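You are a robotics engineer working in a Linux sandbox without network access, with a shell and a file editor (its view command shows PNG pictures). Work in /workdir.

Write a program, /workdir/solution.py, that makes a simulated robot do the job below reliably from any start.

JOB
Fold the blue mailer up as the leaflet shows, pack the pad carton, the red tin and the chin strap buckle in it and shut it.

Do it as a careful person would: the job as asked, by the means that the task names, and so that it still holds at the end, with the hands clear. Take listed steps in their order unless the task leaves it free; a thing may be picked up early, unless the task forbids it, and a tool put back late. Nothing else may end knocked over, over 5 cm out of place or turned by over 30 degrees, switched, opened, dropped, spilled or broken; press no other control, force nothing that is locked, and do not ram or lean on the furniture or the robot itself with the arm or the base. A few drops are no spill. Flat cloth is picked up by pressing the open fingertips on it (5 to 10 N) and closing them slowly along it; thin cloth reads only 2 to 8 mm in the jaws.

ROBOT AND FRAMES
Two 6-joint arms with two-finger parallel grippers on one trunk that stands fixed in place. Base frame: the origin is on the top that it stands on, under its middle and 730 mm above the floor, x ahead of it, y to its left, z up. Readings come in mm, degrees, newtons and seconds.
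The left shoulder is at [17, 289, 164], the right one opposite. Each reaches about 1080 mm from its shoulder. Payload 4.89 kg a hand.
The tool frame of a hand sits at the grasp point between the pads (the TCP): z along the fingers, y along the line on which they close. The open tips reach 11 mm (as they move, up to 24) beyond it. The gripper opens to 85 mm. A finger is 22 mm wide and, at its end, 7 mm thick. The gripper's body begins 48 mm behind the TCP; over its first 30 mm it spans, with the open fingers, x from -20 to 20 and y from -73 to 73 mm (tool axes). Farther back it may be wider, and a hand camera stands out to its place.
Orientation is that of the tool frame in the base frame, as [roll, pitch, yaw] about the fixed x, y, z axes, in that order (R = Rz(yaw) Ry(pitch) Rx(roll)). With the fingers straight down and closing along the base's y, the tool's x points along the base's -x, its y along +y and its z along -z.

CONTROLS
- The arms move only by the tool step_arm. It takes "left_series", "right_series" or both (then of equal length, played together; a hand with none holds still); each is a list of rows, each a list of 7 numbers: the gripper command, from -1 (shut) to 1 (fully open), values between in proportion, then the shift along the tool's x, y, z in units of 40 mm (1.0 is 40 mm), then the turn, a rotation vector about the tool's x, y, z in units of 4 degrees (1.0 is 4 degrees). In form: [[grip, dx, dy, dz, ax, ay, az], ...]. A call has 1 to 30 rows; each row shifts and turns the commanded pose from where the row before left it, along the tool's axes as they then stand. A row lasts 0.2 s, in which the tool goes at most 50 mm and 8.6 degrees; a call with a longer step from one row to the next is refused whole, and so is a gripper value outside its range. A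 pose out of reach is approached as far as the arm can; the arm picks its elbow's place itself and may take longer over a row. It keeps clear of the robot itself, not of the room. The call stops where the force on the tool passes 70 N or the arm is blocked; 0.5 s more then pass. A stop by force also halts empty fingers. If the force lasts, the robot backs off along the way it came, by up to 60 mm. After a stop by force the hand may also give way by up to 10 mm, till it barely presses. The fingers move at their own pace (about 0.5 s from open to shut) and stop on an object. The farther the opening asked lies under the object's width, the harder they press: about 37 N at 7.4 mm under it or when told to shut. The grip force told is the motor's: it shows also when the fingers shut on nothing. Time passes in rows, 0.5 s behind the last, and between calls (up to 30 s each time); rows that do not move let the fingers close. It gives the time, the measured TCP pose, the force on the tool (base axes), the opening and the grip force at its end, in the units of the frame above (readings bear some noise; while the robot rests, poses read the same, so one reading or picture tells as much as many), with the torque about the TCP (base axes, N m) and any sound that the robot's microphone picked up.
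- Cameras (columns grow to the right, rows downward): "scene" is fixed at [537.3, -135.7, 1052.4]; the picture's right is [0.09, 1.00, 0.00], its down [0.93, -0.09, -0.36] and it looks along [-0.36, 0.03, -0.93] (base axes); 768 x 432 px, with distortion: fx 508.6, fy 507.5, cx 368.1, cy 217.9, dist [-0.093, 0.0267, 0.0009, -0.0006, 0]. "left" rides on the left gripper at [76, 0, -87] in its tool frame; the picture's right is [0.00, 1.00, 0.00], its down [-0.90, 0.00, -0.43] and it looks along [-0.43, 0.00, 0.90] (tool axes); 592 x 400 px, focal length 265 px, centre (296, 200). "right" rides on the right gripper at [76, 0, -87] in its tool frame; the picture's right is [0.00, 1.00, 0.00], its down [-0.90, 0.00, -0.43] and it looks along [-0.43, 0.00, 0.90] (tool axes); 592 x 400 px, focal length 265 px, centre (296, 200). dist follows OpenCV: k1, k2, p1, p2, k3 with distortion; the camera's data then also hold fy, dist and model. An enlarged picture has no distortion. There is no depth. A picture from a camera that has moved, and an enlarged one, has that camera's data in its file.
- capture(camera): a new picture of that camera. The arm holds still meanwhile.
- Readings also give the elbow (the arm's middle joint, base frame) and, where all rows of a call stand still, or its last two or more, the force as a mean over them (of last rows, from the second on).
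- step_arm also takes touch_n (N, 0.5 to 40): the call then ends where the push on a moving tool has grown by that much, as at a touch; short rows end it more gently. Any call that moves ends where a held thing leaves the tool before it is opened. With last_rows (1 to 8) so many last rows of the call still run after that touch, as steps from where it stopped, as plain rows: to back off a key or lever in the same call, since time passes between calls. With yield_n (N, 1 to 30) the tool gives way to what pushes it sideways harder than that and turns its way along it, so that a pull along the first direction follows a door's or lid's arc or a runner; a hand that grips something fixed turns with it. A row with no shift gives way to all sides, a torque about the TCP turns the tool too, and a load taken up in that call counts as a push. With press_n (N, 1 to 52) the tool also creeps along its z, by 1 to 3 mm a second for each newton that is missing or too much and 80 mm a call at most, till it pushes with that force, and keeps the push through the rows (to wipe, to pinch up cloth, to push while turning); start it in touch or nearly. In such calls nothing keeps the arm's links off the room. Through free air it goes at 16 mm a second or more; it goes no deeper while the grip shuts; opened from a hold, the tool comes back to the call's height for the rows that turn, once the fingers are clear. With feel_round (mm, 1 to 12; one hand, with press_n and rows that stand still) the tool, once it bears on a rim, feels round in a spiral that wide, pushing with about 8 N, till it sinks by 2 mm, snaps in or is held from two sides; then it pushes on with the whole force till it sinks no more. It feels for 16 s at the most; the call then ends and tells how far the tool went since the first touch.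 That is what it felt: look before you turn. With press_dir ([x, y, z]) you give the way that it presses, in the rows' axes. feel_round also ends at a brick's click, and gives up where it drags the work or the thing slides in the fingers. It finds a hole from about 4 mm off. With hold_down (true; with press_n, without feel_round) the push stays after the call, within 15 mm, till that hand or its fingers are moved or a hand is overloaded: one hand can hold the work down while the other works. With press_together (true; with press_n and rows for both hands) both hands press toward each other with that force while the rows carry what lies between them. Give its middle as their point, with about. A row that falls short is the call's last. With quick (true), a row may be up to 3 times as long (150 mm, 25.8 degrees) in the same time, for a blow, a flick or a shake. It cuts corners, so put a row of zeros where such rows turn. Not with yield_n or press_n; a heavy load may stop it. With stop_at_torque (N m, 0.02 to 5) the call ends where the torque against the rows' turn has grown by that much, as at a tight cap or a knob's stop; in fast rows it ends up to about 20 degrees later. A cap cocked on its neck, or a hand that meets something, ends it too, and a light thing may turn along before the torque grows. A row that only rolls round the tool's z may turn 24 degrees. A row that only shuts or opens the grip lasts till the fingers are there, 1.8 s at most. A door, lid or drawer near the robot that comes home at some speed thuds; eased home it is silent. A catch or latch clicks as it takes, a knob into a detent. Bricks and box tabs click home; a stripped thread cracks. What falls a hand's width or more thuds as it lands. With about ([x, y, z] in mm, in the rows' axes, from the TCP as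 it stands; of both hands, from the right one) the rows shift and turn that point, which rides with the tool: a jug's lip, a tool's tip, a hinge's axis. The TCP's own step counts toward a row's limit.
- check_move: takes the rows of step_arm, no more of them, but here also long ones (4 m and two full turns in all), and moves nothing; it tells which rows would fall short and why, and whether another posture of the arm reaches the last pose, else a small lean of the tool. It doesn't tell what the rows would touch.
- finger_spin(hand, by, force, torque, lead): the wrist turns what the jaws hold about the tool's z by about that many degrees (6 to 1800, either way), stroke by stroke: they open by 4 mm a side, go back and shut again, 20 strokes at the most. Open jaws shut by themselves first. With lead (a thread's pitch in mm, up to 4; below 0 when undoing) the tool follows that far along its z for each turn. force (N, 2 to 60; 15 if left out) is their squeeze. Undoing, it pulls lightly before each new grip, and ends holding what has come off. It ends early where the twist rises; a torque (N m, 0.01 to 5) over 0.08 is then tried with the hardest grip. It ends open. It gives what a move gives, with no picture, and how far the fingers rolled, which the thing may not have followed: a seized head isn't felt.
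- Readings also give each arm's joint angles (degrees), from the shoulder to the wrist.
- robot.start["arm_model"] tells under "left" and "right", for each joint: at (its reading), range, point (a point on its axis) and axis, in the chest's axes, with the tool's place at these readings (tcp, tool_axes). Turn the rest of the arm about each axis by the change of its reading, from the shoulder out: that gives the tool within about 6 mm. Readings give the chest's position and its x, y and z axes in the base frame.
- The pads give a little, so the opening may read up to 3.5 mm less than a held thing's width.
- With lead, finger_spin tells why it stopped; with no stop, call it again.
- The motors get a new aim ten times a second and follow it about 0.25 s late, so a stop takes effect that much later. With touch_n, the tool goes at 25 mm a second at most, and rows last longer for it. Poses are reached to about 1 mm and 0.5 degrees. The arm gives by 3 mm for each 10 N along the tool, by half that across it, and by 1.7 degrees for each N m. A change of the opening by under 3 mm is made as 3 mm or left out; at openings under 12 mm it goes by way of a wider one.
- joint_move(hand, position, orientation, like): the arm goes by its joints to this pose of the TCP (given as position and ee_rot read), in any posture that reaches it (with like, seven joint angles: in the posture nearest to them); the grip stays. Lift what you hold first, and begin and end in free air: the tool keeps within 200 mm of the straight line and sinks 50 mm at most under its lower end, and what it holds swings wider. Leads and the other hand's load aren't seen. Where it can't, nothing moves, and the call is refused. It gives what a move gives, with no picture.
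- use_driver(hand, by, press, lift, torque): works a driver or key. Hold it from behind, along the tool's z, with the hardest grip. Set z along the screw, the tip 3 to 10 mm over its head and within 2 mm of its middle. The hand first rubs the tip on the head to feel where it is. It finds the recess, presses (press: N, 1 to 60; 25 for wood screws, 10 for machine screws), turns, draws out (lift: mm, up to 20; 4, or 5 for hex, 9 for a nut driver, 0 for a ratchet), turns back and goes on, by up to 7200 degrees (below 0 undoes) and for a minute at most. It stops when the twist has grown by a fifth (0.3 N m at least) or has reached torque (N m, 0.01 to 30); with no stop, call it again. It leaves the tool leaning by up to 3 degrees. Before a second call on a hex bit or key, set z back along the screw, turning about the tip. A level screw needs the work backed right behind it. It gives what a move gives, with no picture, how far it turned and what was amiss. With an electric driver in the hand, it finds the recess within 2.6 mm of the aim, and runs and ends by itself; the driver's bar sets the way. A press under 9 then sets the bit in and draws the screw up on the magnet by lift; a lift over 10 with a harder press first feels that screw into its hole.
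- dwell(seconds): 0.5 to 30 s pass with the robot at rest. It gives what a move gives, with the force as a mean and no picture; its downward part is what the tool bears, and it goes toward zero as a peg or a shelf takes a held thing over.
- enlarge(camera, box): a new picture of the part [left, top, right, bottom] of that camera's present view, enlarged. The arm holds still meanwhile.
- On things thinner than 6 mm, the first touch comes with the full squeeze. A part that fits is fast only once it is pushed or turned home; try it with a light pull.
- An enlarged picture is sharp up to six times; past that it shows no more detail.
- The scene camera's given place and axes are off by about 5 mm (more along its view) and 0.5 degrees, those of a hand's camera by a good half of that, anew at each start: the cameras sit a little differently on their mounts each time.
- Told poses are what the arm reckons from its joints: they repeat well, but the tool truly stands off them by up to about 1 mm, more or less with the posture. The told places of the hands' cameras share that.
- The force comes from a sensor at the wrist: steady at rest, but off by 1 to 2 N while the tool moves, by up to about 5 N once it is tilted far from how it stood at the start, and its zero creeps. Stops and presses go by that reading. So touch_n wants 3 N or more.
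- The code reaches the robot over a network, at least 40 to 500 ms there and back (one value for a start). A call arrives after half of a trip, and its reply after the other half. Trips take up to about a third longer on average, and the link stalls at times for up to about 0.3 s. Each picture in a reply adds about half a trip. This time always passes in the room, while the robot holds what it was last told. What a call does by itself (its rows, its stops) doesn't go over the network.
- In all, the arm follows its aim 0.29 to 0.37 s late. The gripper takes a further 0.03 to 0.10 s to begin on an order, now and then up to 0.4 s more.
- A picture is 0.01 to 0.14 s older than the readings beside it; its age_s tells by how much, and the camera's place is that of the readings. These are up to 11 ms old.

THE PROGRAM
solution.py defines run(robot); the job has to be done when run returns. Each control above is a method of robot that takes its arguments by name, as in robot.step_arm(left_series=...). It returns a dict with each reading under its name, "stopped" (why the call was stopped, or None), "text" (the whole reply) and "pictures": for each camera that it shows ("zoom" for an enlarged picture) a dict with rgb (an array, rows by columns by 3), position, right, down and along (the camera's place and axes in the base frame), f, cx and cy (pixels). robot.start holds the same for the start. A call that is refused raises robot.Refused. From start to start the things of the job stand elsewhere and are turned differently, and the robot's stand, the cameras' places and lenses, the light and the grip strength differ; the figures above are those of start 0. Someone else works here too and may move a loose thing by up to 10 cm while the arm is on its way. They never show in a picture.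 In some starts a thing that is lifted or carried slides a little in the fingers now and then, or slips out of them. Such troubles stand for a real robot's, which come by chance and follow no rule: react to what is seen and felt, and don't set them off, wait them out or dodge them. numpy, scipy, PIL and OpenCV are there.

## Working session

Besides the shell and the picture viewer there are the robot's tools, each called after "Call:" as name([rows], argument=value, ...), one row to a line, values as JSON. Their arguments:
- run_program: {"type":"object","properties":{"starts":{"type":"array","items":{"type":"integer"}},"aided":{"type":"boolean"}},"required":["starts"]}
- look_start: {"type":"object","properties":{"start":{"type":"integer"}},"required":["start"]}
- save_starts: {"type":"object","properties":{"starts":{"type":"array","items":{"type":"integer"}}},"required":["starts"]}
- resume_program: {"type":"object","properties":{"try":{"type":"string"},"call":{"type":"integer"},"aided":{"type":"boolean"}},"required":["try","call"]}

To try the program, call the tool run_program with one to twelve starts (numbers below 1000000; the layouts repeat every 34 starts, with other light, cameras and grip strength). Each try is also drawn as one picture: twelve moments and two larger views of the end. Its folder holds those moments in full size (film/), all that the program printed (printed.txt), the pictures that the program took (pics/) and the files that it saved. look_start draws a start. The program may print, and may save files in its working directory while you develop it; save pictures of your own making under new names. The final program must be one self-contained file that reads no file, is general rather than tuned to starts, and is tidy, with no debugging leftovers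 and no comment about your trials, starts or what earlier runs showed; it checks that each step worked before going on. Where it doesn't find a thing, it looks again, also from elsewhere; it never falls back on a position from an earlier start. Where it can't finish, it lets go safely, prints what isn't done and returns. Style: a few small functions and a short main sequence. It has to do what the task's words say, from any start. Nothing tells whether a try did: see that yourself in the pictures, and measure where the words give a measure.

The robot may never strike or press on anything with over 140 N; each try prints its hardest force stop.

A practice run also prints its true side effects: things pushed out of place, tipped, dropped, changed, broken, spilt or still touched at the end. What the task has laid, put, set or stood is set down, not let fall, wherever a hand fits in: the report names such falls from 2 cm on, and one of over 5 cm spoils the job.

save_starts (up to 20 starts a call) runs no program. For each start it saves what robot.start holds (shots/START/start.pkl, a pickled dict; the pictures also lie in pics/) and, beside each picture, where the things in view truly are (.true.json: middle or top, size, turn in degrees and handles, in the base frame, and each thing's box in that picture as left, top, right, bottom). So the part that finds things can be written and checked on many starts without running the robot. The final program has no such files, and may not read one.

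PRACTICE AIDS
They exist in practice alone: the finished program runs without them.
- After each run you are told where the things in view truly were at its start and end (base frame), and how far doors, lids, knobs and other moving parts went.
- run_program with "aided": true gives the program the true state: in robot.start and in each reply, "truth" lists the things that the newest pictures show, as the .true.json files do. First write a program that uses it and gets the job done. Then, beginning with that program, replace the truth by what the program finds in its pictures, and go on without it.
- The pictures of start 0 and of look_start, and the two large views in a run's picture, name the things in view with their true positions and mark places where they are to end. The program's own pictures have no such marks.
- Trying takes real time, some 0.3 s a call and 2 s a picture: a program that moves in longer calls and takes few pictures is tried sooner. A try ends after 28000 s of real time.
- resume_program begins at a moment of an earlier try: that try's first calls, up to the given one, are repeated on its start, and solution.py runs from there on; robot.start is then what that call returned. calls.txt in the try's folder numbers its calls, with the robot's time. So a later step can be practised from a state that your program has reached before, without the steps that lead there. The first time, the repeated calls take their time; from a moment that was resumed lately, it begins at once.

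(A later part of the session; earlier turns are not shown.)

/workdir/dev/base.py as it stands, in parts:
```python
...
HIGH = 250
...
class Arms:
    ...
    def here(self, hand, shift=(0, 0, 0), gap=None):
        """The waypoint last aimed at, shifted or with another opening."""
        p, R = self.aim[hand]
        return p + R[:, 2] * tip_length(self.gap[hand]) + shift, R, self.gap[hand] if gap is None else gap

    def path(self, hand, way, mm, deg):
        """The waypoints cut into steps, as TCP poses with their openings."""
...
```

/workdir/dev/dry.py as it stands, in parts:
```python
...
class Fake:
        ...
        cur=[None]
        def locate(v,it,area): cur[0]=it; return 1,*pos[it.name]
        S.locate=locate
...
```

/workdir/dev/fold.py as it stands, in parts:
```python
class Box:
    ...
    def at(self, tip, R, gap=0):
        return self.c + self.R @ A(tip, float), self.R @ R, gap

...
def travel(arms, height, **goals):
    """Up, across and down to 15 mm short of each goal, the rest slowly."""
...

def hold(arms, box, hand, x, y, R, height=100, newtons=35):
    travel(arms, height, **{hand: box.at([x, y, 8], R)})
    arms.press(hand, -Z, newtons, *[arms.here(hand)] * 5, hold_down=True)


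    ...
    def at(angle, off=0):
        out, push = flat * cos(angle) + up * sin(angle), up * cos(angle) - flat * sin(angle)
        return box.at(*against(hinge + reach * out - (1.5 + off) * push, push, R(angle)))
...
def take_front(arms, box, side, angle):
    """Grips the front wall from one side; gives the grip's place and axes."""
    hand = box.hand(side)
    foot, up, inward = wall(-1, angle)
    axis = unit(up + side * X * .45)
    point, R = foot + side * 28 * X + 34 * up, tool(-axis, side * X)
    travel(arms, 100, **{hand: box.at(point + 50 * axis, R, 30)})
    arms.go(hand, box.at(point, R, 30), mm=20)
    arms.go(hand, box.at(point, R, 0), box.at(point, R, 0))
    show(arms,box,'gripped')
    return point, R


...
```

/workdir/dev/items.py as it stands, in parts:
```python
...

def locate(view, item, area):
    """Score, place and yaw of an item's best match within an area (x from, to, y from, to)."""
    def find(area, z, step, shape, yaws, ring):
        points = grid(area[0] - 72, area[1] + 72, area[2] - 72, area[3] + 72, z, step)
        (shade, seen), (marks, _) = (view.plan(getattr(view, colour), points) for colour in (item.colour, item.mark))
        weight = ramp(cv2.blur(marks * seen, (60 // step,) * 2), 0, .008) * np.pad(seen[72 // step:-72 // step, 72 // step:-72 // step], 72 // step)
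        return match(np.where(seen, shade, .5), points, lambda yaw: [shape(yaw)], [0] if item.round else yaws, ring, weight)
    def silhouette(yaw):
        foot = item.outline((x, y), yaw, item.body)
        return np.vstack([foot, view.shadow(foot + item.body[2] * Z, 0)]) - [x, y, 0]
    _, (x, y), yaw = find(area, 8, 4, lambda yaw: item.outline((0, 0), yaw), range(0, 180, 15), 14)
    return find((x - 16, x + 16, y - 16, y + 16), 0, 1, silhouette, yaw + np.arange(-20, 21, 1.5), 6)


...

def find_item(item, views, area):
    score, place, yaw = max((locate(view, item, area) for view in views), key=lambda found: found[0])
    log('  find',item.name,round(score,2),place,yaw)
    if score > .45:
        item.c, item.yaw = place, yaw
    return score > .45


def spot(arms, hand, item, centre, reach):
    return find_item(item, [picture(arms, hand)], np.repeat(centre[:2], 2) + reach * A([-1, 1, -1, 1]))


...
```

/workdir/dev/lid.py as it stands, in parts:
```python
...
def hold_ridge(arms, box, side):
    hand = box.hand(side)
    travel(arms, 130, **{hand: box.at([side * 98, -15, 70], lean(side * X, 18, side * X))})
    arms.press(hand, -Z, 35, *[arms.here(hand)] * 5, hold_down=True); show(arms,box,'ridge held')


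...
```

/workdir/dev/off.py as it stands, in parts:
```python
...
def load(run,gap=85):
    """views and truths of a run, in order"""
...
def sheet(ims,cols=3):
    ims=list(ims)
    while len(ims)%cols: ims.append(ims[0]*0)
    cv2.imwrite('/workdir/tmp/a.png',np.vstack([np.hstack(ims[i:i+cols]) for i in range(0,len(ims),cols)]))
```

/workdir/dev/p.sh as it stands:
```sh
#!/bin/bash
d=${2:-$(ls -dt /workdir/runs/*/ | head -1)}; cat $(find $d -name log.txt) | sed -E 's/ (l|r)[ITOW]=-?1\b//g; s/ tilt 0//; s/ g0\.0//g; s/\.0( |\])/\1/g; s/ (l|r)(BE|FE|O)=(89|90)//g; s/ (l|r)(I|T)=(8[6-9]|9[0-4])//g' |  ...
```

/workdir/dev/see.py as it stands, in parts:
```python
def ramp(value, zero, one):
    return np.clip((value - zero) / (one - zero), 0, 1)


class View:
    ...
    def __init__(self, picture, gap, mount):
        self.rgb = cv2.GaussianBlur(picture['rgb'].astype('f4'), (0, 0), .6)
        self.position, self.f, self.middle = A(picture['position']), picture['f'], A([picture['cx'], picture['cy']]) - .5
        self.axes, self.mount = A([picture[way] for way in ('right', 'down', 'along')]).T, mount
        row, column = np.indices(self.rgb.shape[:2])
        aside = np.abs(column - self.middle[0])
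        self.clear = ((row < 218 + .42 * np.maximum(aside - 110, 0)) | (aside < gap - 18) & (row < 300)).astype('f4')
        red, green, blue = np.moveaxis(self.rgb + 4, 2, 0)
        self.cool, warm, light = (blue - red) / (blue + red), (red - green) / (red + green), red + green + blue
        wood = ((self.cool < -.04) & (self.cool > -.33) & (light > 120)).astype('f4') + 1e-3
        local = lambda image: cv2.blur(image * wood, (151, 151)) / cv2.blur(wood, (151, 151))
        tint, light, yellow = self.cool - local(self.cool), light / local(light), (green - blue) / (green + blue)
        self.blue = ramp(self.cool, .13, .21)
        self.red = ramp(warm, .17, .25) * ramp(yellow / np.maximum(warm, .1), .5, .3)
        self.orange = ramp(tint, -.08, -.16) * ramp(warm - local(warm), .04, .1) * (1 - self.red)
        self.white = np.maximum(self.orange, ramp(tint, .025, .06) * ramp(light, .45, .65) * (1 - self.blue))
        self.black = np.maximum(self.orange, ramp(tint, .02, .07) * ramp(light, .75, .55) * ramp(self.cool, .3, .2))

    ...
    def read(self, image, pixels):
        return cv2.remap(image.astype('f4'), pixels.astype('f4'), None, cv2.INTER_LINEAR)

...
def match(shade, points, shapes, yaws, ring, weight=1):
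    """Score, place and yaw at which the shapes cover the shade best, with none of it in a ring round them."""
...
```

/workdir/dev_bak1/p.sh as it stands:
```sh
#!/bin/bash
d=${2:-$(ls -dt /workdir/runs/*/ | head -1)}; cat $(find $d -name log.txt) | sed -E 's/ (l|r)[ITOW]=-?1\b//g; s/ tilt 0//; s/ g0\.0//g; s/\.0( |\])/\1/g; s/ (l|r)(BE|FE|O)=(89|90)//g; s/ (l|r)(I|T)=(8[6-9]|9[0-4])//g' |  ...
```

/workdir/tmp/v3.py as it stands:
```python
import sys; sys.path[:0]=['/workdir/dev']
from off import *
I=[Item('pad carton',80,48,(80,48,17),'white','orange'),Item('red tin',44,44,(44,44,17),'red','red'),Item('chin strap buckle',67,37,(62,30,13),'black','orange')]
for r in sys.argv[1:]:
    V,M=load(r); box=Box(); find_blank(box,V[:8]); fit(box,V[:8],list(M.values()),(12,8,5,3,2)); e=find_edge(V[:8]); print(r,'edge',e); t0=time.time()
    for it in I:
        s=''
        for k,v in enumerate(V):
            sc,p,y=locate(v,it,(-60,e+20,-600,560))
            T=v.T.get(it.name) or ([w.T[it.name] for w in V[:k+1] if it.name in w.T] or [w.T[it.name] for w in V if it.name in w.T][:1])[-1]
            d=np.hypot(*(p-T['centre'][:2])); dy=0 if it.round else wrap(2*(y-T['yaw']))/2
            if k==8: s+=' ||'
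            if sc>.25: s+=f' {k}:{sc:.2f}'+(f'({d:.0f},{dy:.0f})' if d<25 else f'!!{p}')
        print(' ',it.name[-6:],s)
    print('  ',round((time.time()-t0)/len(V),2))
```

Call:
run_program(starts=[35,41,46,53], aided=true)

```text
start 35: the program ran to its end; ended at 219 s after 83 calls; force stops 1, the hardest at 85 N; side effects: spares box lid is still touched; picture: runs/043_start35/film.png
truly, at the start (base frame, mm): blue mailer middle [194.0, -32.0, 2.0], turned 75.0 degrees; blue mailer inside top [191.0, -31.0, 3.0], turned 75.0 degrees; red tin middle [192.0, 347.0, 9.0], turned 174.0 degrees; chin strap buckle middle [277.0, 378.0, 8.0], turned 140.0 degrees; vice screw bar middle [380.0, 528.0, 216.0], turned to -0.0 degrees (shut 0.0, open 200.0); vice jaw middle [380.0, 603.0, 240.0], slid to -0.0 (shut 0.0, open 80.0); sanding block middle [710.0, 728.0, 185.0], turned -6.0 degrees; blue mailer right front ear middle [308.0, 56.0, 2.0], turned to -0.0 degrees (shut 90.0, open 0.0); blue mailer front wall middle [279.0, -55.0, 2.0], turned to 0.0 degrees (shut 90.0, open 0.0)
truly, at the end (base frame, mm): blue mailer middle [274.0, -93.0, 1.0], turned -68.0 degrees; pad carton middle [13.0, -264.0, 9.0], turned -53.0 degrees; blue mailer inside top [278.0, -91.0, 3.0], turned -68.0 degrees; red tin middle [192.0, 347.0, 9.0], turned 174.0 degrees; chin strap buckle middle [277.0, 378.0, 8.0], turned 140.0 degrees; blue mailer left lid wing middle [231.0, 4.0, 94.0], turned to 0.1 degrees (shut 90.0, open 0.0); blue mailer lid middle [270.0, -94.0, 93.0], turned to -42.0 degrees (shut 90.0, open 0.0); blue mailer tuck flap middle [255.0, -100.0, 175.0], turned to -0.0 degrees (shut 90.0, open 0.0); blue mailer left back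 ear middle [267.0, 27.0, 27.0], turned to -20.3 degrees (shut 90.0, open 0.0); blue mailer left front ear middle [170.0, -11.0, 30.0], turned to -11.2 degrees (shut 90.0, open 0.0); blue mailer left outer wall middle [228.0, 24.0, 2.0], turned to 0.6 degrees (shut 90.0, open 0.0); blue mailer back wall middle [303.0, -81.0, 21.0], turned to 143.0 degrees (shut 90.0, open 0.0); blue mailer front wall middle [217.0, -115.0, 32.0], turned to 81.1 degrees (shut 90.0, open 0.0); blue mailer left wall top middle [215.0, 56.0, 2.0], turned to -0.6 degrees (shut 90.0, open 0.0); blue mailer left inner wall middle [202.0, 88.0, 2.0], turned to 0.5 degrees (shut 90.0, open 0.0); blue mailer right lid wing middle [309.0, -192.0, 94.0], turned to 0.1 degrees (shut 90.0, open 0.0)
truly, parts that move: vice screw bar turns from 0 (shut) to 200 (open) degrees: -0 at the start, -0 to -0 on the way, -0 at the end; vice jaw slides from 0 (shut) to 80 (open) mm: -0 at the start, -0 to -0 on the way, -0 at the end; blue mailer right front ear turns from 90 (shut) to 0 (open) degrees: -0 at the start, -26 to -0 on the way, -11.2 at the end; blue mailer front wall turns from 90 (shut) to 0 (open) degrees: 0 at the start, 0 to 145.8 on the way, 81.1 at the end; blue mailer right inner wall turns from 90 (shut) to 0 (open) degrees: 0 at the start, 0 to 0 on the way, -0 at the end; blue mailer right wall top turns from 90 (shut) to 0 (open) degrees: 0 at the start, 0 to 0 on the way, 0 at the end; blue mailer left front ear turns from 90 (shut) to 0 (open) degrees: -0 at the start, -26 to -0 on the way, -11.2 at the end; blue mailer right outer wall turns from 90 (shut) to 0 (open) degrees: -0 at the start, -0 to 0.2 on the way, 0 at the end

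start 41: the program ran to its end; ended at 621 s after 304 calls; force stops 0; side effects: none; picture: runs/043_start41/film.png
truly, at the start (base frame, mm): blue mailer middle [163.0, -19.0, 2.0], turned 77.0 degrees; pad carton middle [116.0, -305.0, 9.0], turned 159.0 degrees; blue mailer inside top [159.0, -18.0, 3.0], turned 77.0 degrees; red tin middle [106.0, 224.0, 9.0], turned 50.0 degrees; chin strap buckle middle [332.0, 166.0, 8.0], turned 38.0 degrees; vice screw bar middle [380.0, 528.0, 216.0], turned to -0.0 degrees (shut 0.0, open 200.0); vice jaw middle [380.0, 602.0, 240.0], slid to -0.0 (shut 0.0, open 80.0); sanding block middle [710.0, 728.0, 185.0], turned -6.0 degrees
truly, at the end (base frame, mm): blue mailer middle [163.0, -19.0, 2.0], turned 77.0 degrees; pad carton middle [116.0, -305.0, 9.0], turned 159.0 degrees; blue mailer inside top [159.0, -18.0, 3.0], turned 77.0 degrees; red tin middle [106.0, 224.0, 9.0], turned 50.0 degrees; chin strap buckle middle [332.0, 166.0, 8.0], turned 38.0 degrees; blue mailer right front ear middle [274.0, 73.0, 2.0], turned to -0.0 degrees (shut 90.0, open 0.0); vice screw bar middle [380.0, 528.0, 216.0], turned to -0.0 degrees (shut 0.0, open 200.0); blue mailer right inner wall middle [208.0, 170.0, 2.0], turned to 0.0 degrees (shut 90.0, open 0.0); blue mailer left front ear middle [220.0, -150.0, 2.0], turned to -0.0 degrees (shut 90.0, open 0.0); blue mailer right wall top middle [200.0, 137.0, 2.0], turned to 0.0 degrees (shut 90.0, open 0.0); blue mailer right outer wall middle [192.0, 103.0, 2.0], turned to -0.0 degrees (shut 90.0, open 0.0); blue mailer front wall middle [248.0, -39.0, 2.0], turned to 0.0 degrees (shut 90.0, open 0.0)
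truly, parts that move: vice screw bar turns from 0 (shut) to 200 (open) degrees: -0 at the start, -0 to -0 on the way, -0 at the end; vice jaw slides from 0 (shut) to 80 (open) mm: -0 at the start, -0 to -0 on the way, -0 at the end; blue mailer right front ear turns from 90 (shut) to 0 (open) degrees: -0 at the start, -0 to -0 on the way, -0 at the end; blue mailer right inner wall turns from 90 (shut) to 0 (open) degrees: 0 at the start, 0 to 0 on the way, 0 at the end; blue mailer right wall top turns from 90 (shut) to 0 (open) degrees: 0 at the start, 0 to 0 on the way, 0 at the end; blue mailer right outer wall turns from 90 (shut) to 0 (open) degrees: -0 at the start, -0 to -0 on the way, -0 at the end; blue mailer right back ear turns from 90 (shut) to 0 (open) degrees: 0 at the start, 0 to 0 on the way, 0 at the end; blue mailer front wall turns from 90 (shut) to 0 (open) degrees: 0 at the start, 0 to 0 on the way, 0 at the end

start 46: the program ran to its end; ended at 254 s after 107 calls; force stops 1, the hardest at 75 N; side effects: spares box flap is still touched; spares box left side is still touched; spares box left dust is still touched; spares box left back ear is still touched; picture: runs/043_start46/film.png
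truly, at the start (base frame, mm): blue mailer middle [210.0, 54.0, 2.0], turned 118.0 degrees; pad carton middle [127.0, -238.0, 9.0], turned -128.0 degrees; blue mailer inside top [207.0, 52.0, 3.0], turned 118.0 degrees; red tin middle [213.0, 283.0, 9.0], turned 141.0 degrees; vice jaw middle [380.0, 552.0, 240.0], slid to -0.0 (shut 0.0, open 80.0); vice screw bar middle [380.0, 478.0, 216.0], turned to -0.0 degrees (shut 0.0, open 200.0); sanding block middle [710.0, 678.0, 185.0], turned -6.0 degrees; blue mailer left front ear middle [340.0, -8.0, 2.0], turned to -0.0 degrees (shut 90.0, open 0.0); blue mailer front wall middle [288.0, 95.0, 2.0], turned to 0.0 degrees (shut 90.0, open 0.0); blue mailer left outer wall middle [268.0, -57.0, 2.0], turned to -0.0 degrees (shut 90.0, open 0.0); blue mailer left wall top middle [284.0, -88.0, 2.0], turned to 0.0 degrees (shut 90.0, open 0.0); blue mailer left inner wall middle [300.0, -118.0, 2.0], turned to 0.0 degrees (shut 90.0, open 0.0); masking tape middle [615.0, 838.0, 183.0], turned -90.0 degrees; left finishing bench drawer middle [671.0, 746.0, 48.0], slid to 0.0 (shut 0.0, open 415.0); blue mailer right front ear middle [234.0, 196.0, 2.0], turned to -0.0 degrees (shut 90.0, open 0.0); blue mailer left back ear middle [187.0, -88.0, 2.0], turned to 0.0 degrees (shut 90.0, open 0.0)
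truly, at the end (base frame, mm): blue mailer middle [334.0, -99.0, 2.0], turned -47.0 degrees; pad carton middle [249.0, -366.0, 9.0], turned -134.0 degrees; blue mailer inside top [337.0, -97.0, 3.0], turned -47.0 degrees; red tin middle [213.0, 283.0, 9.0], turned 141.0 degrees; chin strap buckle middle [37.0, 292.0, 8.0], turned -39.0 degrees; blue mailer left outer wall middle [248.0, -8.0, 2.0], turned to 0.1 degrees (shut 90.0, open 0.0); blue mailer left back ear middle [282.0, 10.0, 25.0], turned to -3.3 degrees (shut 90.0, open 0.0); blue mailer left wall top middle [224.0, 17.0, 2.0], turned to 1.1 degrees (shut 90.0, open 0.0); blue mailer left lid wing middle [240.0, -44.0, 81.0], turned to 15.3 degrees (shut 90.0, open 0.0); blue mailer left front ear middle [209.0, -59.0, 31.0], turned to -9.4 degrees (shut 90.0, open 0.0); blue mailer left inner wall middle [201.0, 42.0, 3.0], turned to 0.5 degrees (shut 90.0, open 0.0); blue mailer right front ear middle [367.0, -226.0, 32.0], turned to -8.5 degrees (shut 90.0, open 0.0); blue mailer right lid wing middle [385.0, -195.0, 84.0], turned to 8.6 degrees (shut 90.0, open 0.0); blue mailer front wall middle [291.0, -140.0, 33.0], turned to 84.8 degrees (shut 90.0, open 0.0); blue mailer tuck flap middle [271.0, -158.0, 142.0], turned to -0.5 degrees (shut 90.0, open 0.0); blue mailer lid middle [315.0, -117.0, 86.0], turned to 5.3 degrees (shut 90.0, open 0.0)
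truly, parts that move: vice jaw slides from 0 (shut) to 80 (open) mm: -0 at the start, -0 to -0 on the way, -0 at the end; vice screw bar turns from 0 (shut) to 200 (open) degrees: -0 at the start, -0 to -0 on the way, -0 at the end; blue mailer left front ear turns from 90 (shut) to 0 (open) degrees: -0 at the start, -23.3 to -0 on the way, -9.4 at the end; blue mailer front wall turns from 90 (shut) to 0 (open) degrees: 0 at the start, 0 to 144.9 on the way, 84.8 at the end; blue mailer left outer wall turns from 90 (shut) to 0 (open) degrees: -0 at the start, -0.1 to 0.4 on the way, 0.1 at the end; blue mailer left wall top turns from 90 (shut) to 0 (open) degrees: 0 at the start, -0.8 to 1.4 on the way, 1.1 at the end; blue mailer left inner wall turns from 90 (shut) to 0 (open) degrees: 0 at the start, 0 to 0.8 on the way, 0.5 at the end; left finishing bench drawer slides from 0 (shut) to 415 (open) mm: 0 at the start, 0 to 0 on the way, 0 at the end

start 53: the program ran to its end; ended at 298 s after 113 calls; force stops 1, the hardest at 81 N; side effects: spares box left back ear is still touched; picture: runs/043_start53/film.png
truly, at the start (base frame, mm): blue mailer middle [235.0, 5.0, 2.0], turned 86.0 degrees; pad carton middle [194.0, -347.0, 9.0], turned 107.0 degrees; blue mailer inside top [231.0, 5.0, 3.0], turned 86.0 degrees; red tin middle [348.0, 203.0, 9.0], turned 27.0 degrees; chin strap buckle middle [209.0, 327.0, 8.0], turned -52.0 degrees; vice screw bar middle [430.0, 478.0, 216.0], turned to -0.0 degrees (shut 0.0, open 200.0); vice jaw middle [430.0, 553.0, 240.0], slid to -0.0 (shut 0.0, open 80.0); sanding block middle [760.0, 678.0, 185.0], turned -6.0 degrees; blue mailer left front ear middle [314.0, -116.0, 2.0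], turned to -0.0 degrees (shut 90.0, open 0.0); blue mailer front wall middle [322.0, -1.0, 2.0], turned to 0.0 degrees (shut 90.0, open 0.0); blue mailer left inner wall middle [222.0, -189.0, 2.0], turned to 0.0 degrees (shut 90.0, open 0.0); blue mailer left wall top middle [224.0, -155.0, 2.0], turned to 0.0 degrees (shut 90.0, open 0.0); blue mailer left outer wall middle [227.0, -120.0, 2.0], turned to -0.0 degrees (shut 90.0, open 0.0)
truly, at the end (base frame, mm): blue mailer middle [294.0, -133.0, 20.0], turned -84.0 degrees; pad carton middle [194.0, -347.0, 9.0], turned 107.0 degrees; blue mailer inside top [298.0, -132.0, 21.0], turned -84.0 degrees; red tin middle [344.0, 281.0, 9.0], turned -65.0 degrees; chin strap buckle middle [209.0, 327.0, 8.0], turned -52.0 degrees; blue mailer left back ear middle [317.0, -13.0, 20.0], turned to -13.9 degrees (shut 90.0, open 0.0); blue mailer left lid wing middle [242.0, -21.0, 68.0], turned to 0.1 degrees (shut 90.0, open 0.0); blue mailer left outer wall middle [280.0, -10.0, 1.0], turned to 11.2 degrees (shut 90.0, open 0.0); blue mailer left wall top middle [276.0, 25.0, 2.0], turned to 1.3 degrees (shut 90.0, open 0.0); blue mailer left front ear middle [224.0, -22.0, 28.0], turned to -19.3 degrees (shut 90.0, open 0.0); blue mailer left inner wall middle [272.0, 59.0, 3.0], turned to 0.6 degrees (shut 90.0, open 0.0); blue mailer back wall middle [325.0, -125.0, 39.0], turned to 142.5 degrees (shut 90.0, open 0.0); blue mailer lid middle [254.0, -123.0, 88.0], turned to 2.8 degrees (shut 90.0, open 0.0); blue mailer front wall middle [244.0, -132.0, 49.0], turned to 103.6 degrees (shut 90.0, open 0.0); blue mailer tuck flap middle [186.0, -122.0, 134.0], turned to -0.0 degrees (shut 90.0, open 0.0); blue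 mailer right lid wing middle [265.0, -226.0, 109.0], turned to 0.0 degrees (shut 90.0, open 0.0)
truly, parts that move: vice screw bar turns from 0 (shut) to 200 (open) degrees: -0 at the start, -0 to -0 on the way, -0 at the end; vice jaw slides from 0 (shut) to 80 (open) mm: -0 at the start, -0 to -0 on the way, -0 at the end; blue mailer left front ear turns from 90 (shut) to 0 (open) degrees: -0 at the start, -27.4 to -0 on the way, -19.3 at the end; blue mailer front wall turns from 90 (shut) to 0 (open) degrees: 0 at the start, 0 to 146.3 on the way, 103.6 at the end; blue mailer left inner wall turns from 90 (shut) to 0 (open) degrees: 0 at the start, 0 to 0.9 on the way, 0.6 at the end; blue mailer left wall top turns from 90 (shut) to 0 (open) degrees: 0 at the start, -0.9 to 1.3 on the way, 1.3 at the end; blue mailer left outer wall turns from 90 (shut) to 0 (open) degrees: -0 at the start, -0.1 to 11.3 on the way, 11.2 at the end; blue mailer right front ear turns from 90 (shut) to 0 (open) degrees: -0 at the start, -27.4 to -0 on the way, -12.1 at the end
```

```bash
cd /workdir && for n in 35 46 53; do dev/p.sh 230 runs/043_start$n | tail -24; done; dev/p.sh 200 runs/043_start41 | head -20
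```

```text
  find chin strap buckle 0.61 [279 378] 140.5
#23 LOOK r t=57 share 0.77 err [-0.1 2.6] -0.1 [] | M[195 -33 2] 75 
#28 edge t=72 l[33.5 14 5] F[0 7.6 48.7] r[-26.8 -131.4 1.4] F[-1.6 -13.7 0.3] | M[195 -33 2] 75 F=1
#33 pry t=81 l[33.5 14 5] F[0.1 7.8 48.5] r[-26.6 -80.9 62.6] F[-3.6 -5.5 10.9] | M[195 -33 2] 75 F=79
#41 top t=102 l[64.4 37.9 4.6] F[-0.6 5.5 33.1] r[-39.8 -15.5 28.3] F[-1.9 -5.1 8.1] | M[191 -34 2] 73 F=146 lFE=-26 rFE=-26
#42 back t=104 l[64.5 37.8 4.5] F[-0.6 5.3 33.3] r[-40.7 -87.4 40.3] F[-0.2 0.1 -1] | M[191 -34 2] 73 F=85 lFE=-11 rFE=-11
#49 LOOK r t=121 share 0.81 err [0.4 2.4] -0.4 [86] | M[191 -34 2] 73 F=85 lFE=-11 rFE=-11
#53 gripped t=130 l[396.8 -158.7 249.6] F[-0.7 -0.1 -0.3] r[-29.8 -59 31.5] F[-0.4 -0.2 0.1] g2.8 | M[190 -33 2] 73 F=84 lFE=-11 rFE=-11
  MOVED 54 blue mailer [190.0, -33.0, 2] 73 -> [271.0, -58.0, 2] -40 0
#55 turned t=140 l[-283.5 291.5 249.6] F[0.6 -0.6 -0.2] r[-30.3 -59 31.3] F[0.4 0.2 0.4] g2.8 | M[271 -58 2] -72 F=85 lFE=-11 rFE=-11
#59 LOOK r t=147 share 0.88 err [0.4 1.9] 0.4 [86] | M[271 -58 2] -72 F=85 lFE=-11 rFE=-11
#64 under t=165 l[-49.7 -21.3 4.8] F[-5.3 -3.8 36.2] r[39.5 118.5 -23.5] F[-2.3 2.6 -2.9] | M[271 -58 2] -72 F=81 lFE=-11
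#66 back 90 t=172 l[-49.4 -21.3 4.8] F[-4.9 -4 35.8] r[4.8 68.6 47] F[1.4 3.8 -3.4] | M[271 -58 2] -72 B=84 F=81 lFE=-11
#67 back off t=176 l[-49.3 -21.2 4.8] F[-4.6 -3.5 35.6] r[-40.4 107.1 18.5] F[-2.1 1.7 -2.6] | M[271 -58 2] -72 B=40 F=81 lFE=-11
#73 top t=194 l[-189.6 0.4 3.8] F[-3.2 -7.4 44] r[-40.2 21.4 29.4] F[0.6 8.4 9.2] | M[270 -59 2] -72 B=148 F=81 lBE=-28 lFE=-11 rBE=-28
#74 back t=197 l[-189.6 0.5 3.8] F[-2.7 -7.5 43.9] r[-41.2 85 38.8] F[-0.7 0.4 -2.1] | M[270 -59 2] -72 B=85 lBE=-11 lFE=-11 rBE=-11
#75 back off t=200 l[-189.5 0.5 3.8] F[-3.2 -7.3 44] r[220.3 136.6 47.8] F[-0.6 -0.3 -2.1] | M[270 -59 2] -72 lBE=-11 lFE=-11 rBE=-11
#81 LOOK r t=212 share 0.72 err [0.6 1.9] -0.1 [86 84.5] | M[270 -59 2] -72 B=85 F=81 rBE=-11 rFE=-11
  MOVED 83 blue mailer [270.0, -59.0, 2] -72 -> [275.0, -92.0, 2] -68 0
  STOP 83 stopped in row 13 (left hand): the force on the tool passed its limit at 85 N (the readings are from after the stop); the commanded pose is 
FAILED stopped in row 13 (left hand): the force on the tool passed its limit at 85 N (the readings are from after the stop); the commanded pose is now the measured one
real 204.17428469657898 219.0
043_start35
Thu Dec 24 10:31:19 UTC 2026
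#58 back t=131 l[63.1 39 5] F[3.1 3.2 34.2] r[-39.9 -87 39.9] F[-1.3 0.3 0.3] | M[207 49 2] 115 F=84 lFE=-9 rFE=-9
#65 LOOK r t=145 share 0.84 err [-1.1 0.7] -0.5 [86] | M[207 49 2] 115 F=84 lFE=-9 rFE=-9
#69 gripped t=153 l[122.5 -335.3 251.2] F[0.1 0 0.3] r[-30.6 -59.5 30.9] F[0.1 0.3 0.2] g2.8 | M[206 48 2] 115 F=85 lFE=-9 rFE=-9
  MOVED 70 blue mailer [206.0, 48.0, 2] 115 -> [271.0, -60.0, 2] 8 0
#71 turned t=164 l[-283.7 292.3 251.2] F[-0.2 -0.3 -0.2] r[-28.9 -58.5 31.1] F[0 -0.5 0.2] g2.8 | M[271 -60 2] -71 F=84 lFE=-9 rFE=-9
#75 LOOK r t=171 share 0.83 err [2 -0.3] 0.3 [86] | M[271 -60 2] -72 F=84 lFE=-9 rFE=-9
#80 under t=187 l[-50.2 -21.4 4.6] F[-5.8 -2.7 33.9] r[40 119 -23.7] F[1.6 -0.6 5.2] | M[271 -61 2] -72 F=81 lFE=-9
#82 back 90 t=194 l[-49.9 -21.4 4.6] F[-5.6 -3 34.1] r[3.9 68.8 46.9] F[2 2.7 -0.3] | M[271 -61 2] -72 B=83 F=81 lFE=-9
#83 back off t=197 l[-49.9 -21.4 4.6] F[-5.7 -2.4 33.7] r[-40.3 107.1 18.4] F[1.6 -0.2 4] | M[271 -61 2] -72 B=38 F=81 lFE=-9
#89 top t=214 l[-189.9 0.2 3.8] F[-4.7 -7.4 44.6] r[-39.7 21.5 29] F[0.1 8.7 12.2] | M[270 -61 2] -72 B=148 F=81 lBE=-28 lFE=-9 rBE=-28
#90 back t=217 l[-189.9 0.2 3.8] F[-4.6 -7.4 44.6] r[-40.5 84.9 37.9] F[1 -1.5 3.3] | M[270 -61 2] -72 B=84 lBE=-11 lFE=-9 rBE=-11
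#91 back off t=220 l[-189.9 0.2 3.8] F[-4.6 -7.3 44.7] r[218.3 138.9 46.1] F[0.7 -1.5 2] | M[270 -61 2] -72 lBE=-11 lFE=-9 rBE=-11
#97 LOOK r t=232 share 0.70 err [1.9 0.1] -0.1 [86 83.7] | M[270 -61 2] -72 B=84 F=81 rBE=-11 rFE=-9
  MOVED 99 blue mailer [270.0, -61.0, 2] -72 -> [294.0, -125.0, 2] -72 0
  MOVED 99 pad carton [257.0, -357.0, 9] -127 -> [249.0, -366.0, 9] -134 0
  MOVED 100 blue mailer [294.0, -125.0, 2] -72 -> [288.0, -134.0, 2] -69 0
#103 LOOK r t=243 share 0.08 err [-13.3 9.7] 5 [86 83.5] | M[289 -134 2] -69 B=138 F=69 lBE=-11 lFE=-9 lW=23 lid=4
   VISION OFF
  MOVED 107 blue mailer [293.0, -133.0, 2] -67 -> [334.0, -99.0, 2] -47 0
  STOP 107 stopped in row 20 (right hand): the force on the tool passed its limit at 75 N (the readings are from after the stop); the commanded pose is
FAILED stopped in row 20 (right hand): the force on the tool passed its limit at 75 N (the readings are from after the stop); the commanded pose is now the measured one
real 229.01564812660217 253.8
043_start46
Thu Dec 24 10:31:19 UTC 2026
#52 LOOK r t=136 share 0.69 err [-0.7 -0] 0.2 [] | M[235 4 2] 86 
#57 edge t=151 l[34.8 14.2 5.2] F[2.7 5.8 45.6] r[-27.4 -130.7 1.7] F[0.2 -13.4 -0.3] | M[235 4 2] 86 F=1
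#62 pry t=161 l[34.8 14.3 5.2] F[2.8 5.8 45.3] r[-27 -80.1 62.4] F[-2.4 -5.5 11.5] | M[235 4 2] 86 F=79
#70 top t=181 l[64.4 37.6 4.7] F[2.3 5.7 36.1] r[-40.2 -16.3 29] F[1.7 -4.9 10.4] | M[234 4 2] 86 F=146 lFE=-27 rFE=-27
#71 back t=183 l[64.4 37.5 4.7] F[2.8 5.5 35.9] r[-40.3 -88.4 39.8] F[3.7 1.2 0.8] | M[234 4 2] 86 F=86 lFE=-12 rFE=-12
#78 LOOK r t=200 share 0.83 err [-1 -0.4] -0.4 [86] | M[234 4 2] 86 F=86 lFE=-12 rFE=-12
#82 gripped t=209 l[313.5 -203.4 249.7] F[-0.7 -0.7 -1.5] r[-29.5 -59.2 31.5] F[0.8 -0 0.2] g2.9 | M[233 4 3] 86 tilt 1 F=84 lFE=-12 rFE=-12
  MOVED 83 blue mailer [233.0, 4.0, 3] 86 -> [319.0, -60.0, 2] -33 0
#84 turned t=218 l[-298.9 246.5 249.6] F[0.8 -0.2 -1.3] r[-30 -58.2 31] F[1 -0.8 -0.4] g2.9 | M[319 -60 2] -72 F=85 lFE=-12 rFE=-12
#88 LOOK r t=226 share 0.81 err [-0.7 -0.9] -0.1 [86] | M[319 -60 2] -72 F=84 lFE=-12 rFE=-12
#93 under t=243 l[-49.6 -21.7 4.8] F[-5.6 -3.6 34.2] r[40.1 119.6 -23.5] F[-5.9 -4.5 -0.7] | M[319 -60 2] -72 F=80 lFE=-12
#95 back 90 t=250 l[-49.4 -21.6 4.8] F[-4.7 -2.8 33.8] r[4.3 69 47.8] F[-3.8 2 -1] | M[319 -61 2] -72 B=85 F=80 lFE=-12
#96 back off t=254 l[-49.2 -21.6 4.9] F[-4.5 -2.5 33.8] r[-40.2 108.2 18.7] F[-6.4 -2.8 0.4] | M[319 -61 2] -72 B=40 F=80 lFE=-12
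#102 top t=272 l[-189.5 0.8 4.1] F[-3.5 -5.7 42.8] r[-39.9 22 29.7] F[-4.3 6.9 11.9] | M[318 -61 2] -72 B=148 F=80 lBE=-28 lFE=-12 rBE=-28
#103 back t=275 l[-189.5 0.7 4.1] F[-3.5 -5.4 42.5] r[-40.7 85.7 38.1] F[-6.1 -2 1.5] | M[318 -61 2] -72 B=85 lBE=-12 lFE=-12 rBE=-12
#104 back off t=278 l[-189.5 0.8 4.1] F[-4.8 -5.5 44.1] r[220.1 137.5 46.6] F[-5.1 -1.5 0.6] | M[318 -61 2] -72 lBE=-12 lFE=-12 rBE=-12
#110 LOOK r t=290 share 0.71 err [-0.5 -0.9] -0.5 [86 84.8] | M[318 -61 2] -72 B=85 F=80 rBE=-12 rFE=-12
  MOVED 112 blue mailer [318.0, -61.0, 2] -72 -> [295.0, -133.0, 13] -84 7
  MOVED 113 blue mailer [295.0, -133.0, 13] -84 -> [294.0, -133.0, 20] -84 11
  STOP 113 stopped in row 4 (left hand): the force on the tool passed its limit at 81 N (the readings are from after the stop); the commanded pose is n
FAILED stopped in row 4 (left hand): the force on the tool passed its limit at 81 N (the readings are from after the stop); the commanded pose is now the measured one
real 250.64878749847412 297.6
043_start53
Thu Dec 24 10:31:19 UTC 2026
  find pad carton 0.75 [ 116 -307] 160.0
  find red tin 0.75 [105 226] 0
  find chin strap buckle 0.64 [332 167] 35.5
hold chin strap buckle [332.  167.    0.  215.5  15. ] 37 [297.  300.    0.  245.5  15. ]
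  find chin strap buckle 0.42 [331 166] 38.5
  find chin strap buckle 0.63 [333 167] 38.5
hold chin strap buckle [333.  167.    0.  218.5  15. ] 37 [297.  300.    0.  248.5  15. ]
  find chin strap buckle 0.41 [332 166] 38.5
  find chin strap buckle 0.62 [333 167] 38.5
hold chin strap buckle [333.  167.    0.  218.5  15. ] 37 [297.  300.    0.  248.5  15. ]
  find chin strap buckle 0.41 [331 165] 38.5
  find chin strap buckle 0.63 [333 167] 38.5
hold chin strap buckle [333.  167.    0.  218.5  15. ] 37 [297.  300.    0.  248.5  15. ]
  find chin strap buckle 0.4 [331 166] 35.5
  find chin strap buckle 0.63 [333 167] 38.5
hold chin strap buckle [333.  167.    0.  218.5  15. ] 37 [297.  300.    0.  248.5  15. ]
  find chin strap buckle 0.44 [331 166] 37.0
  find chin strap buckle 0.61 [333 167] 38.5
hold chin strap buckle [333.  167.    0.  218.5  15. ] 37 [297.  300.    0.  248.5  15. ]
  find chin strap buckle 0.41 [331 165] 38.5
```

```bash
cd /workdir && cat > tmp/v4.py <<'E'
import sys; sys.path[:0]=['/workdir/dev']
from off import *
V,M=load(sys.argv[1]); v=V[int(sys.argv[2])]
g=lambda a:cv2.cvtColor((a*255).astype('u1'),cv2.COLOR_GRAY2BGR)
sheet([cv2.imread(v.file),g(v.black),g(v.orange),g(v.white)],2)
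E
python3 tmp/v4.py 043_start41 8
```

```text
(no output)
```

View /workdir/tmp/a.png

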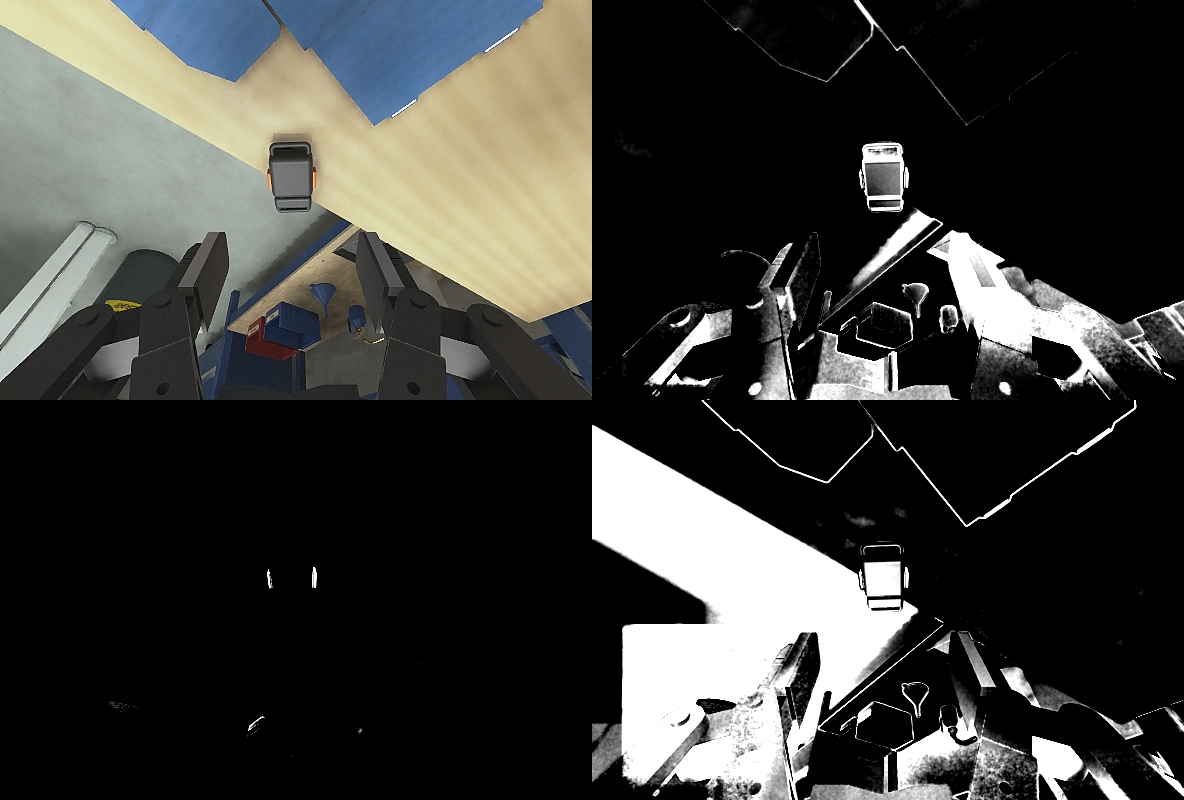

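```bash
cd /workdir && python3 - <<'E'
s=open('dev/see.py').read()
s=s.replace("ramp(light, .75, .55)","ramp(light, .95, .72)")
open('dev/see.py','w').write(s)
s=open('dev/items.py').read()
s=s.replace("def locate(view, item, area):","def locate(view, item, area, edge):")
s=s.replace("""        return match(np.where(seen, shade, .5)""","""        floor = seen & (points[..., 0] > edge)
        shade[floor] += (.5 - shade[floor]) * shade[floor].sum() / (floor.sum() + 1)
        return match(np.where(seen, shade, .5)""")
s=s.replace("def find_item(item, views, area):\n    score, place, yaw = max((locate(view, item, area) for","def find_item(box, item, views, area):\n    score, place, yaw = max((locate(view, item, area, box.edge) for")
s=s.replace("score > .45","score > .38")
s=s.replace("def spot(arms, hand, item, centre, reach):\n    return find_item(item,","def spot(arms, box, hand, item, centre, reach):\n    return find_item(box, item,")
s=s.replace("find_item(item,","find_item(box, item,").replace("spot(arms, hand,","spot(arms, box, hand,")
open('dev/items.py','w').write(s)
s=open('dev/fold.py').read()
s=s.replace("def hold(arms, box, hand, x, y, R, height=100, newtons=35):\n    travel(arms, height,","def hold(arms, box, hand, x, y, R, height=100, newtons=35):\n    travel(arms, max(height, arms.here(hand)[0][2]),")
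s=s.replace("    travel(arms, 100, **{hand: box.at(point + 50 * axis, R, 30)})","    travel(arms, max(100, arms.here(hand)[0][2]), **{hand: box.at(point + 50 * axis, R, 30)})")
open('dev/fold.py','w').write(s)
s=open('dev/lid.py').read()
s=s.replace("travel(arms, 130, **{hand: box.at([side * 98","travel(arms, HIGH, **{hand: box.at([side * 98")
open('dev/lid.py','w').write(s)
E
sed -i 's/locate(v,it,(-60,e+20,-600,560))/locate(v,it,(-30,e,-530,530),e)/; s/if sc>.25/if sc>.3/; s/enumerate(V)/enumerate(V[:16])/' tmp/v3.py; sed -i 's/def locate(v,it,area)/def locate(v,it,area,e)/' dev/dry.py; dev/b.sh e10; python3 tmp/v3.py 041_start{35,39,65} 043_start{41,46,53}
```

```text
041_start35 edge 352
  carton  4:0.74(1,2) 7:0.63(4,2) || 8:0.76(1,0) 9:0.79(1,-1) 15:0.64(2,-1)
  ed tin  0:0.65(3,0) 3:0.70(2,0) 7:0.57(4,0) || 10:0.75(1,0) 11:0.75(1,0) 12:0.77(0,0) 13:0.77(1,0) 14:0.69(4,0) 15:0.38(6,0)
  buckle  0:0.53(0,0) 3:0.65(1,0) 7:0.59(0,-4) || 9:0.38!![ 326 -537] 10:0.63(2,0) 11:0.43(4,-6) 12:0.69(2,-1) 13:0.69(1,0) 14:0.65(2,0)
   0.23
041_start39 edge 350
  carton  4:0.77(0,1) 7:0.71(1,1) || 8:0.78(0,1)
  ed tin  0:0.67(2,0) 2:0.39(1,0) 3:0.64(2,0) ||
  buckle  0:0.65(4,1) 1:0.67(1,1) 3:0.63(0,2) 7:0.62(3,1) ||
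   0.22
041_start65 edge 398
  carton  3:0.41(19,-70) 4:0.63(3,-0) 7:0.70(1,-0) || 8:0.79(0,1) 9:0.80(0,1) 15:0.75(1,-0)
  ed tin  1:0.66(2,0) 3:0.67(2,0) 5:0.74(1,0) 6:0.75(2,0) 7:0.71(4,0) || 10:0.38(1,0) 11:0.70(1,0) 14:0.66(4,0)
  buckle  0:0.72(1,-2) 2:0.70(1,-2) 3:0.63(1,-2) 6:0.31(4,6) 7:0.58(4,9) || 12:0.74(1,2) 13:0.74(1,0)
   0.23
043_start41 edge 352
  carton  3:0.34(20,-59) 4:0.75(2,1) 7:0.71(2,1) || 12:0.42(13,4) 13:0.75(1,1)
  ed tin  0:0.75(2,0) 3:0.73(3,0) 7:0.68(5,0) || 9:0.76(1,0) 12:0.75(3,0)
  buckle  0:0.64(2,0) 1:0.61(2,0) 2:0.35(3,-6) 3:0.58(1,2) 4:0.34!![  81 -368] 5:0.60(1,-2) 6:0.48(2,-7) 7:0.54(5,-8) || 8:0.63(0,-1) 9:0.64(2,-1) 10:0.62(1,0) 12:0.59(1,2) 13:0.35!![  91 -372] 14:0.53(3,0) 15:0.50(4,-1)
   0.04
043_start46 edge 350
  carton  3:0.56(0,3) 4:0.77(1,2) 6:0.51(5,-3) 7:0.64(2,-2) || 8:0.78(1,0) 9:0.76(1,0) 10:0.32(4,4) 11:0.35(3,5) 12:0.78(1,0) 13:0.77(1,0) 14:0.78(1,0)
  ed tin  0:0.71(3,0) 1:0.45(3,0) 3:0.74(2,0) 7:0.73(5,0) || 10:0.73(2,0) 11:0.75(3,0)
  buckle  0:0.67(3,2) 3:0.61(4,2) || 8:0.36!![ 135 -246] 9:0.33!![ 257 -375] 10:0.61(1,2) 11:0.64(3,2)
   0.26
043_start53 edge 398
  carton  3:0.53(12,11) 4:0.74(2,0) 7:0.73(1,-1) || 12:0.78(1,0) 13:0.78(1,0)
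  ed tin  0:0.60(1,0) 1:0.68(2,0) 3:0.72(1,0) 5:0.68(1,0) 7:0.67(2,0) || 8:0.66(0,0) 9:0.67(0,0) 10:0.73(0,0) 11:0.74(1,0) 14:0.72(0,0) 15:0.72(0,0)
  buckle  0:0.56(2,2) 3:0.63(2,-1) 7:0.63(1,-1) || 8:0.33(2,-7) 9:0.33(2,-7) 12:0.43(4,4) 13:0.43(3,2)
   0.22
```

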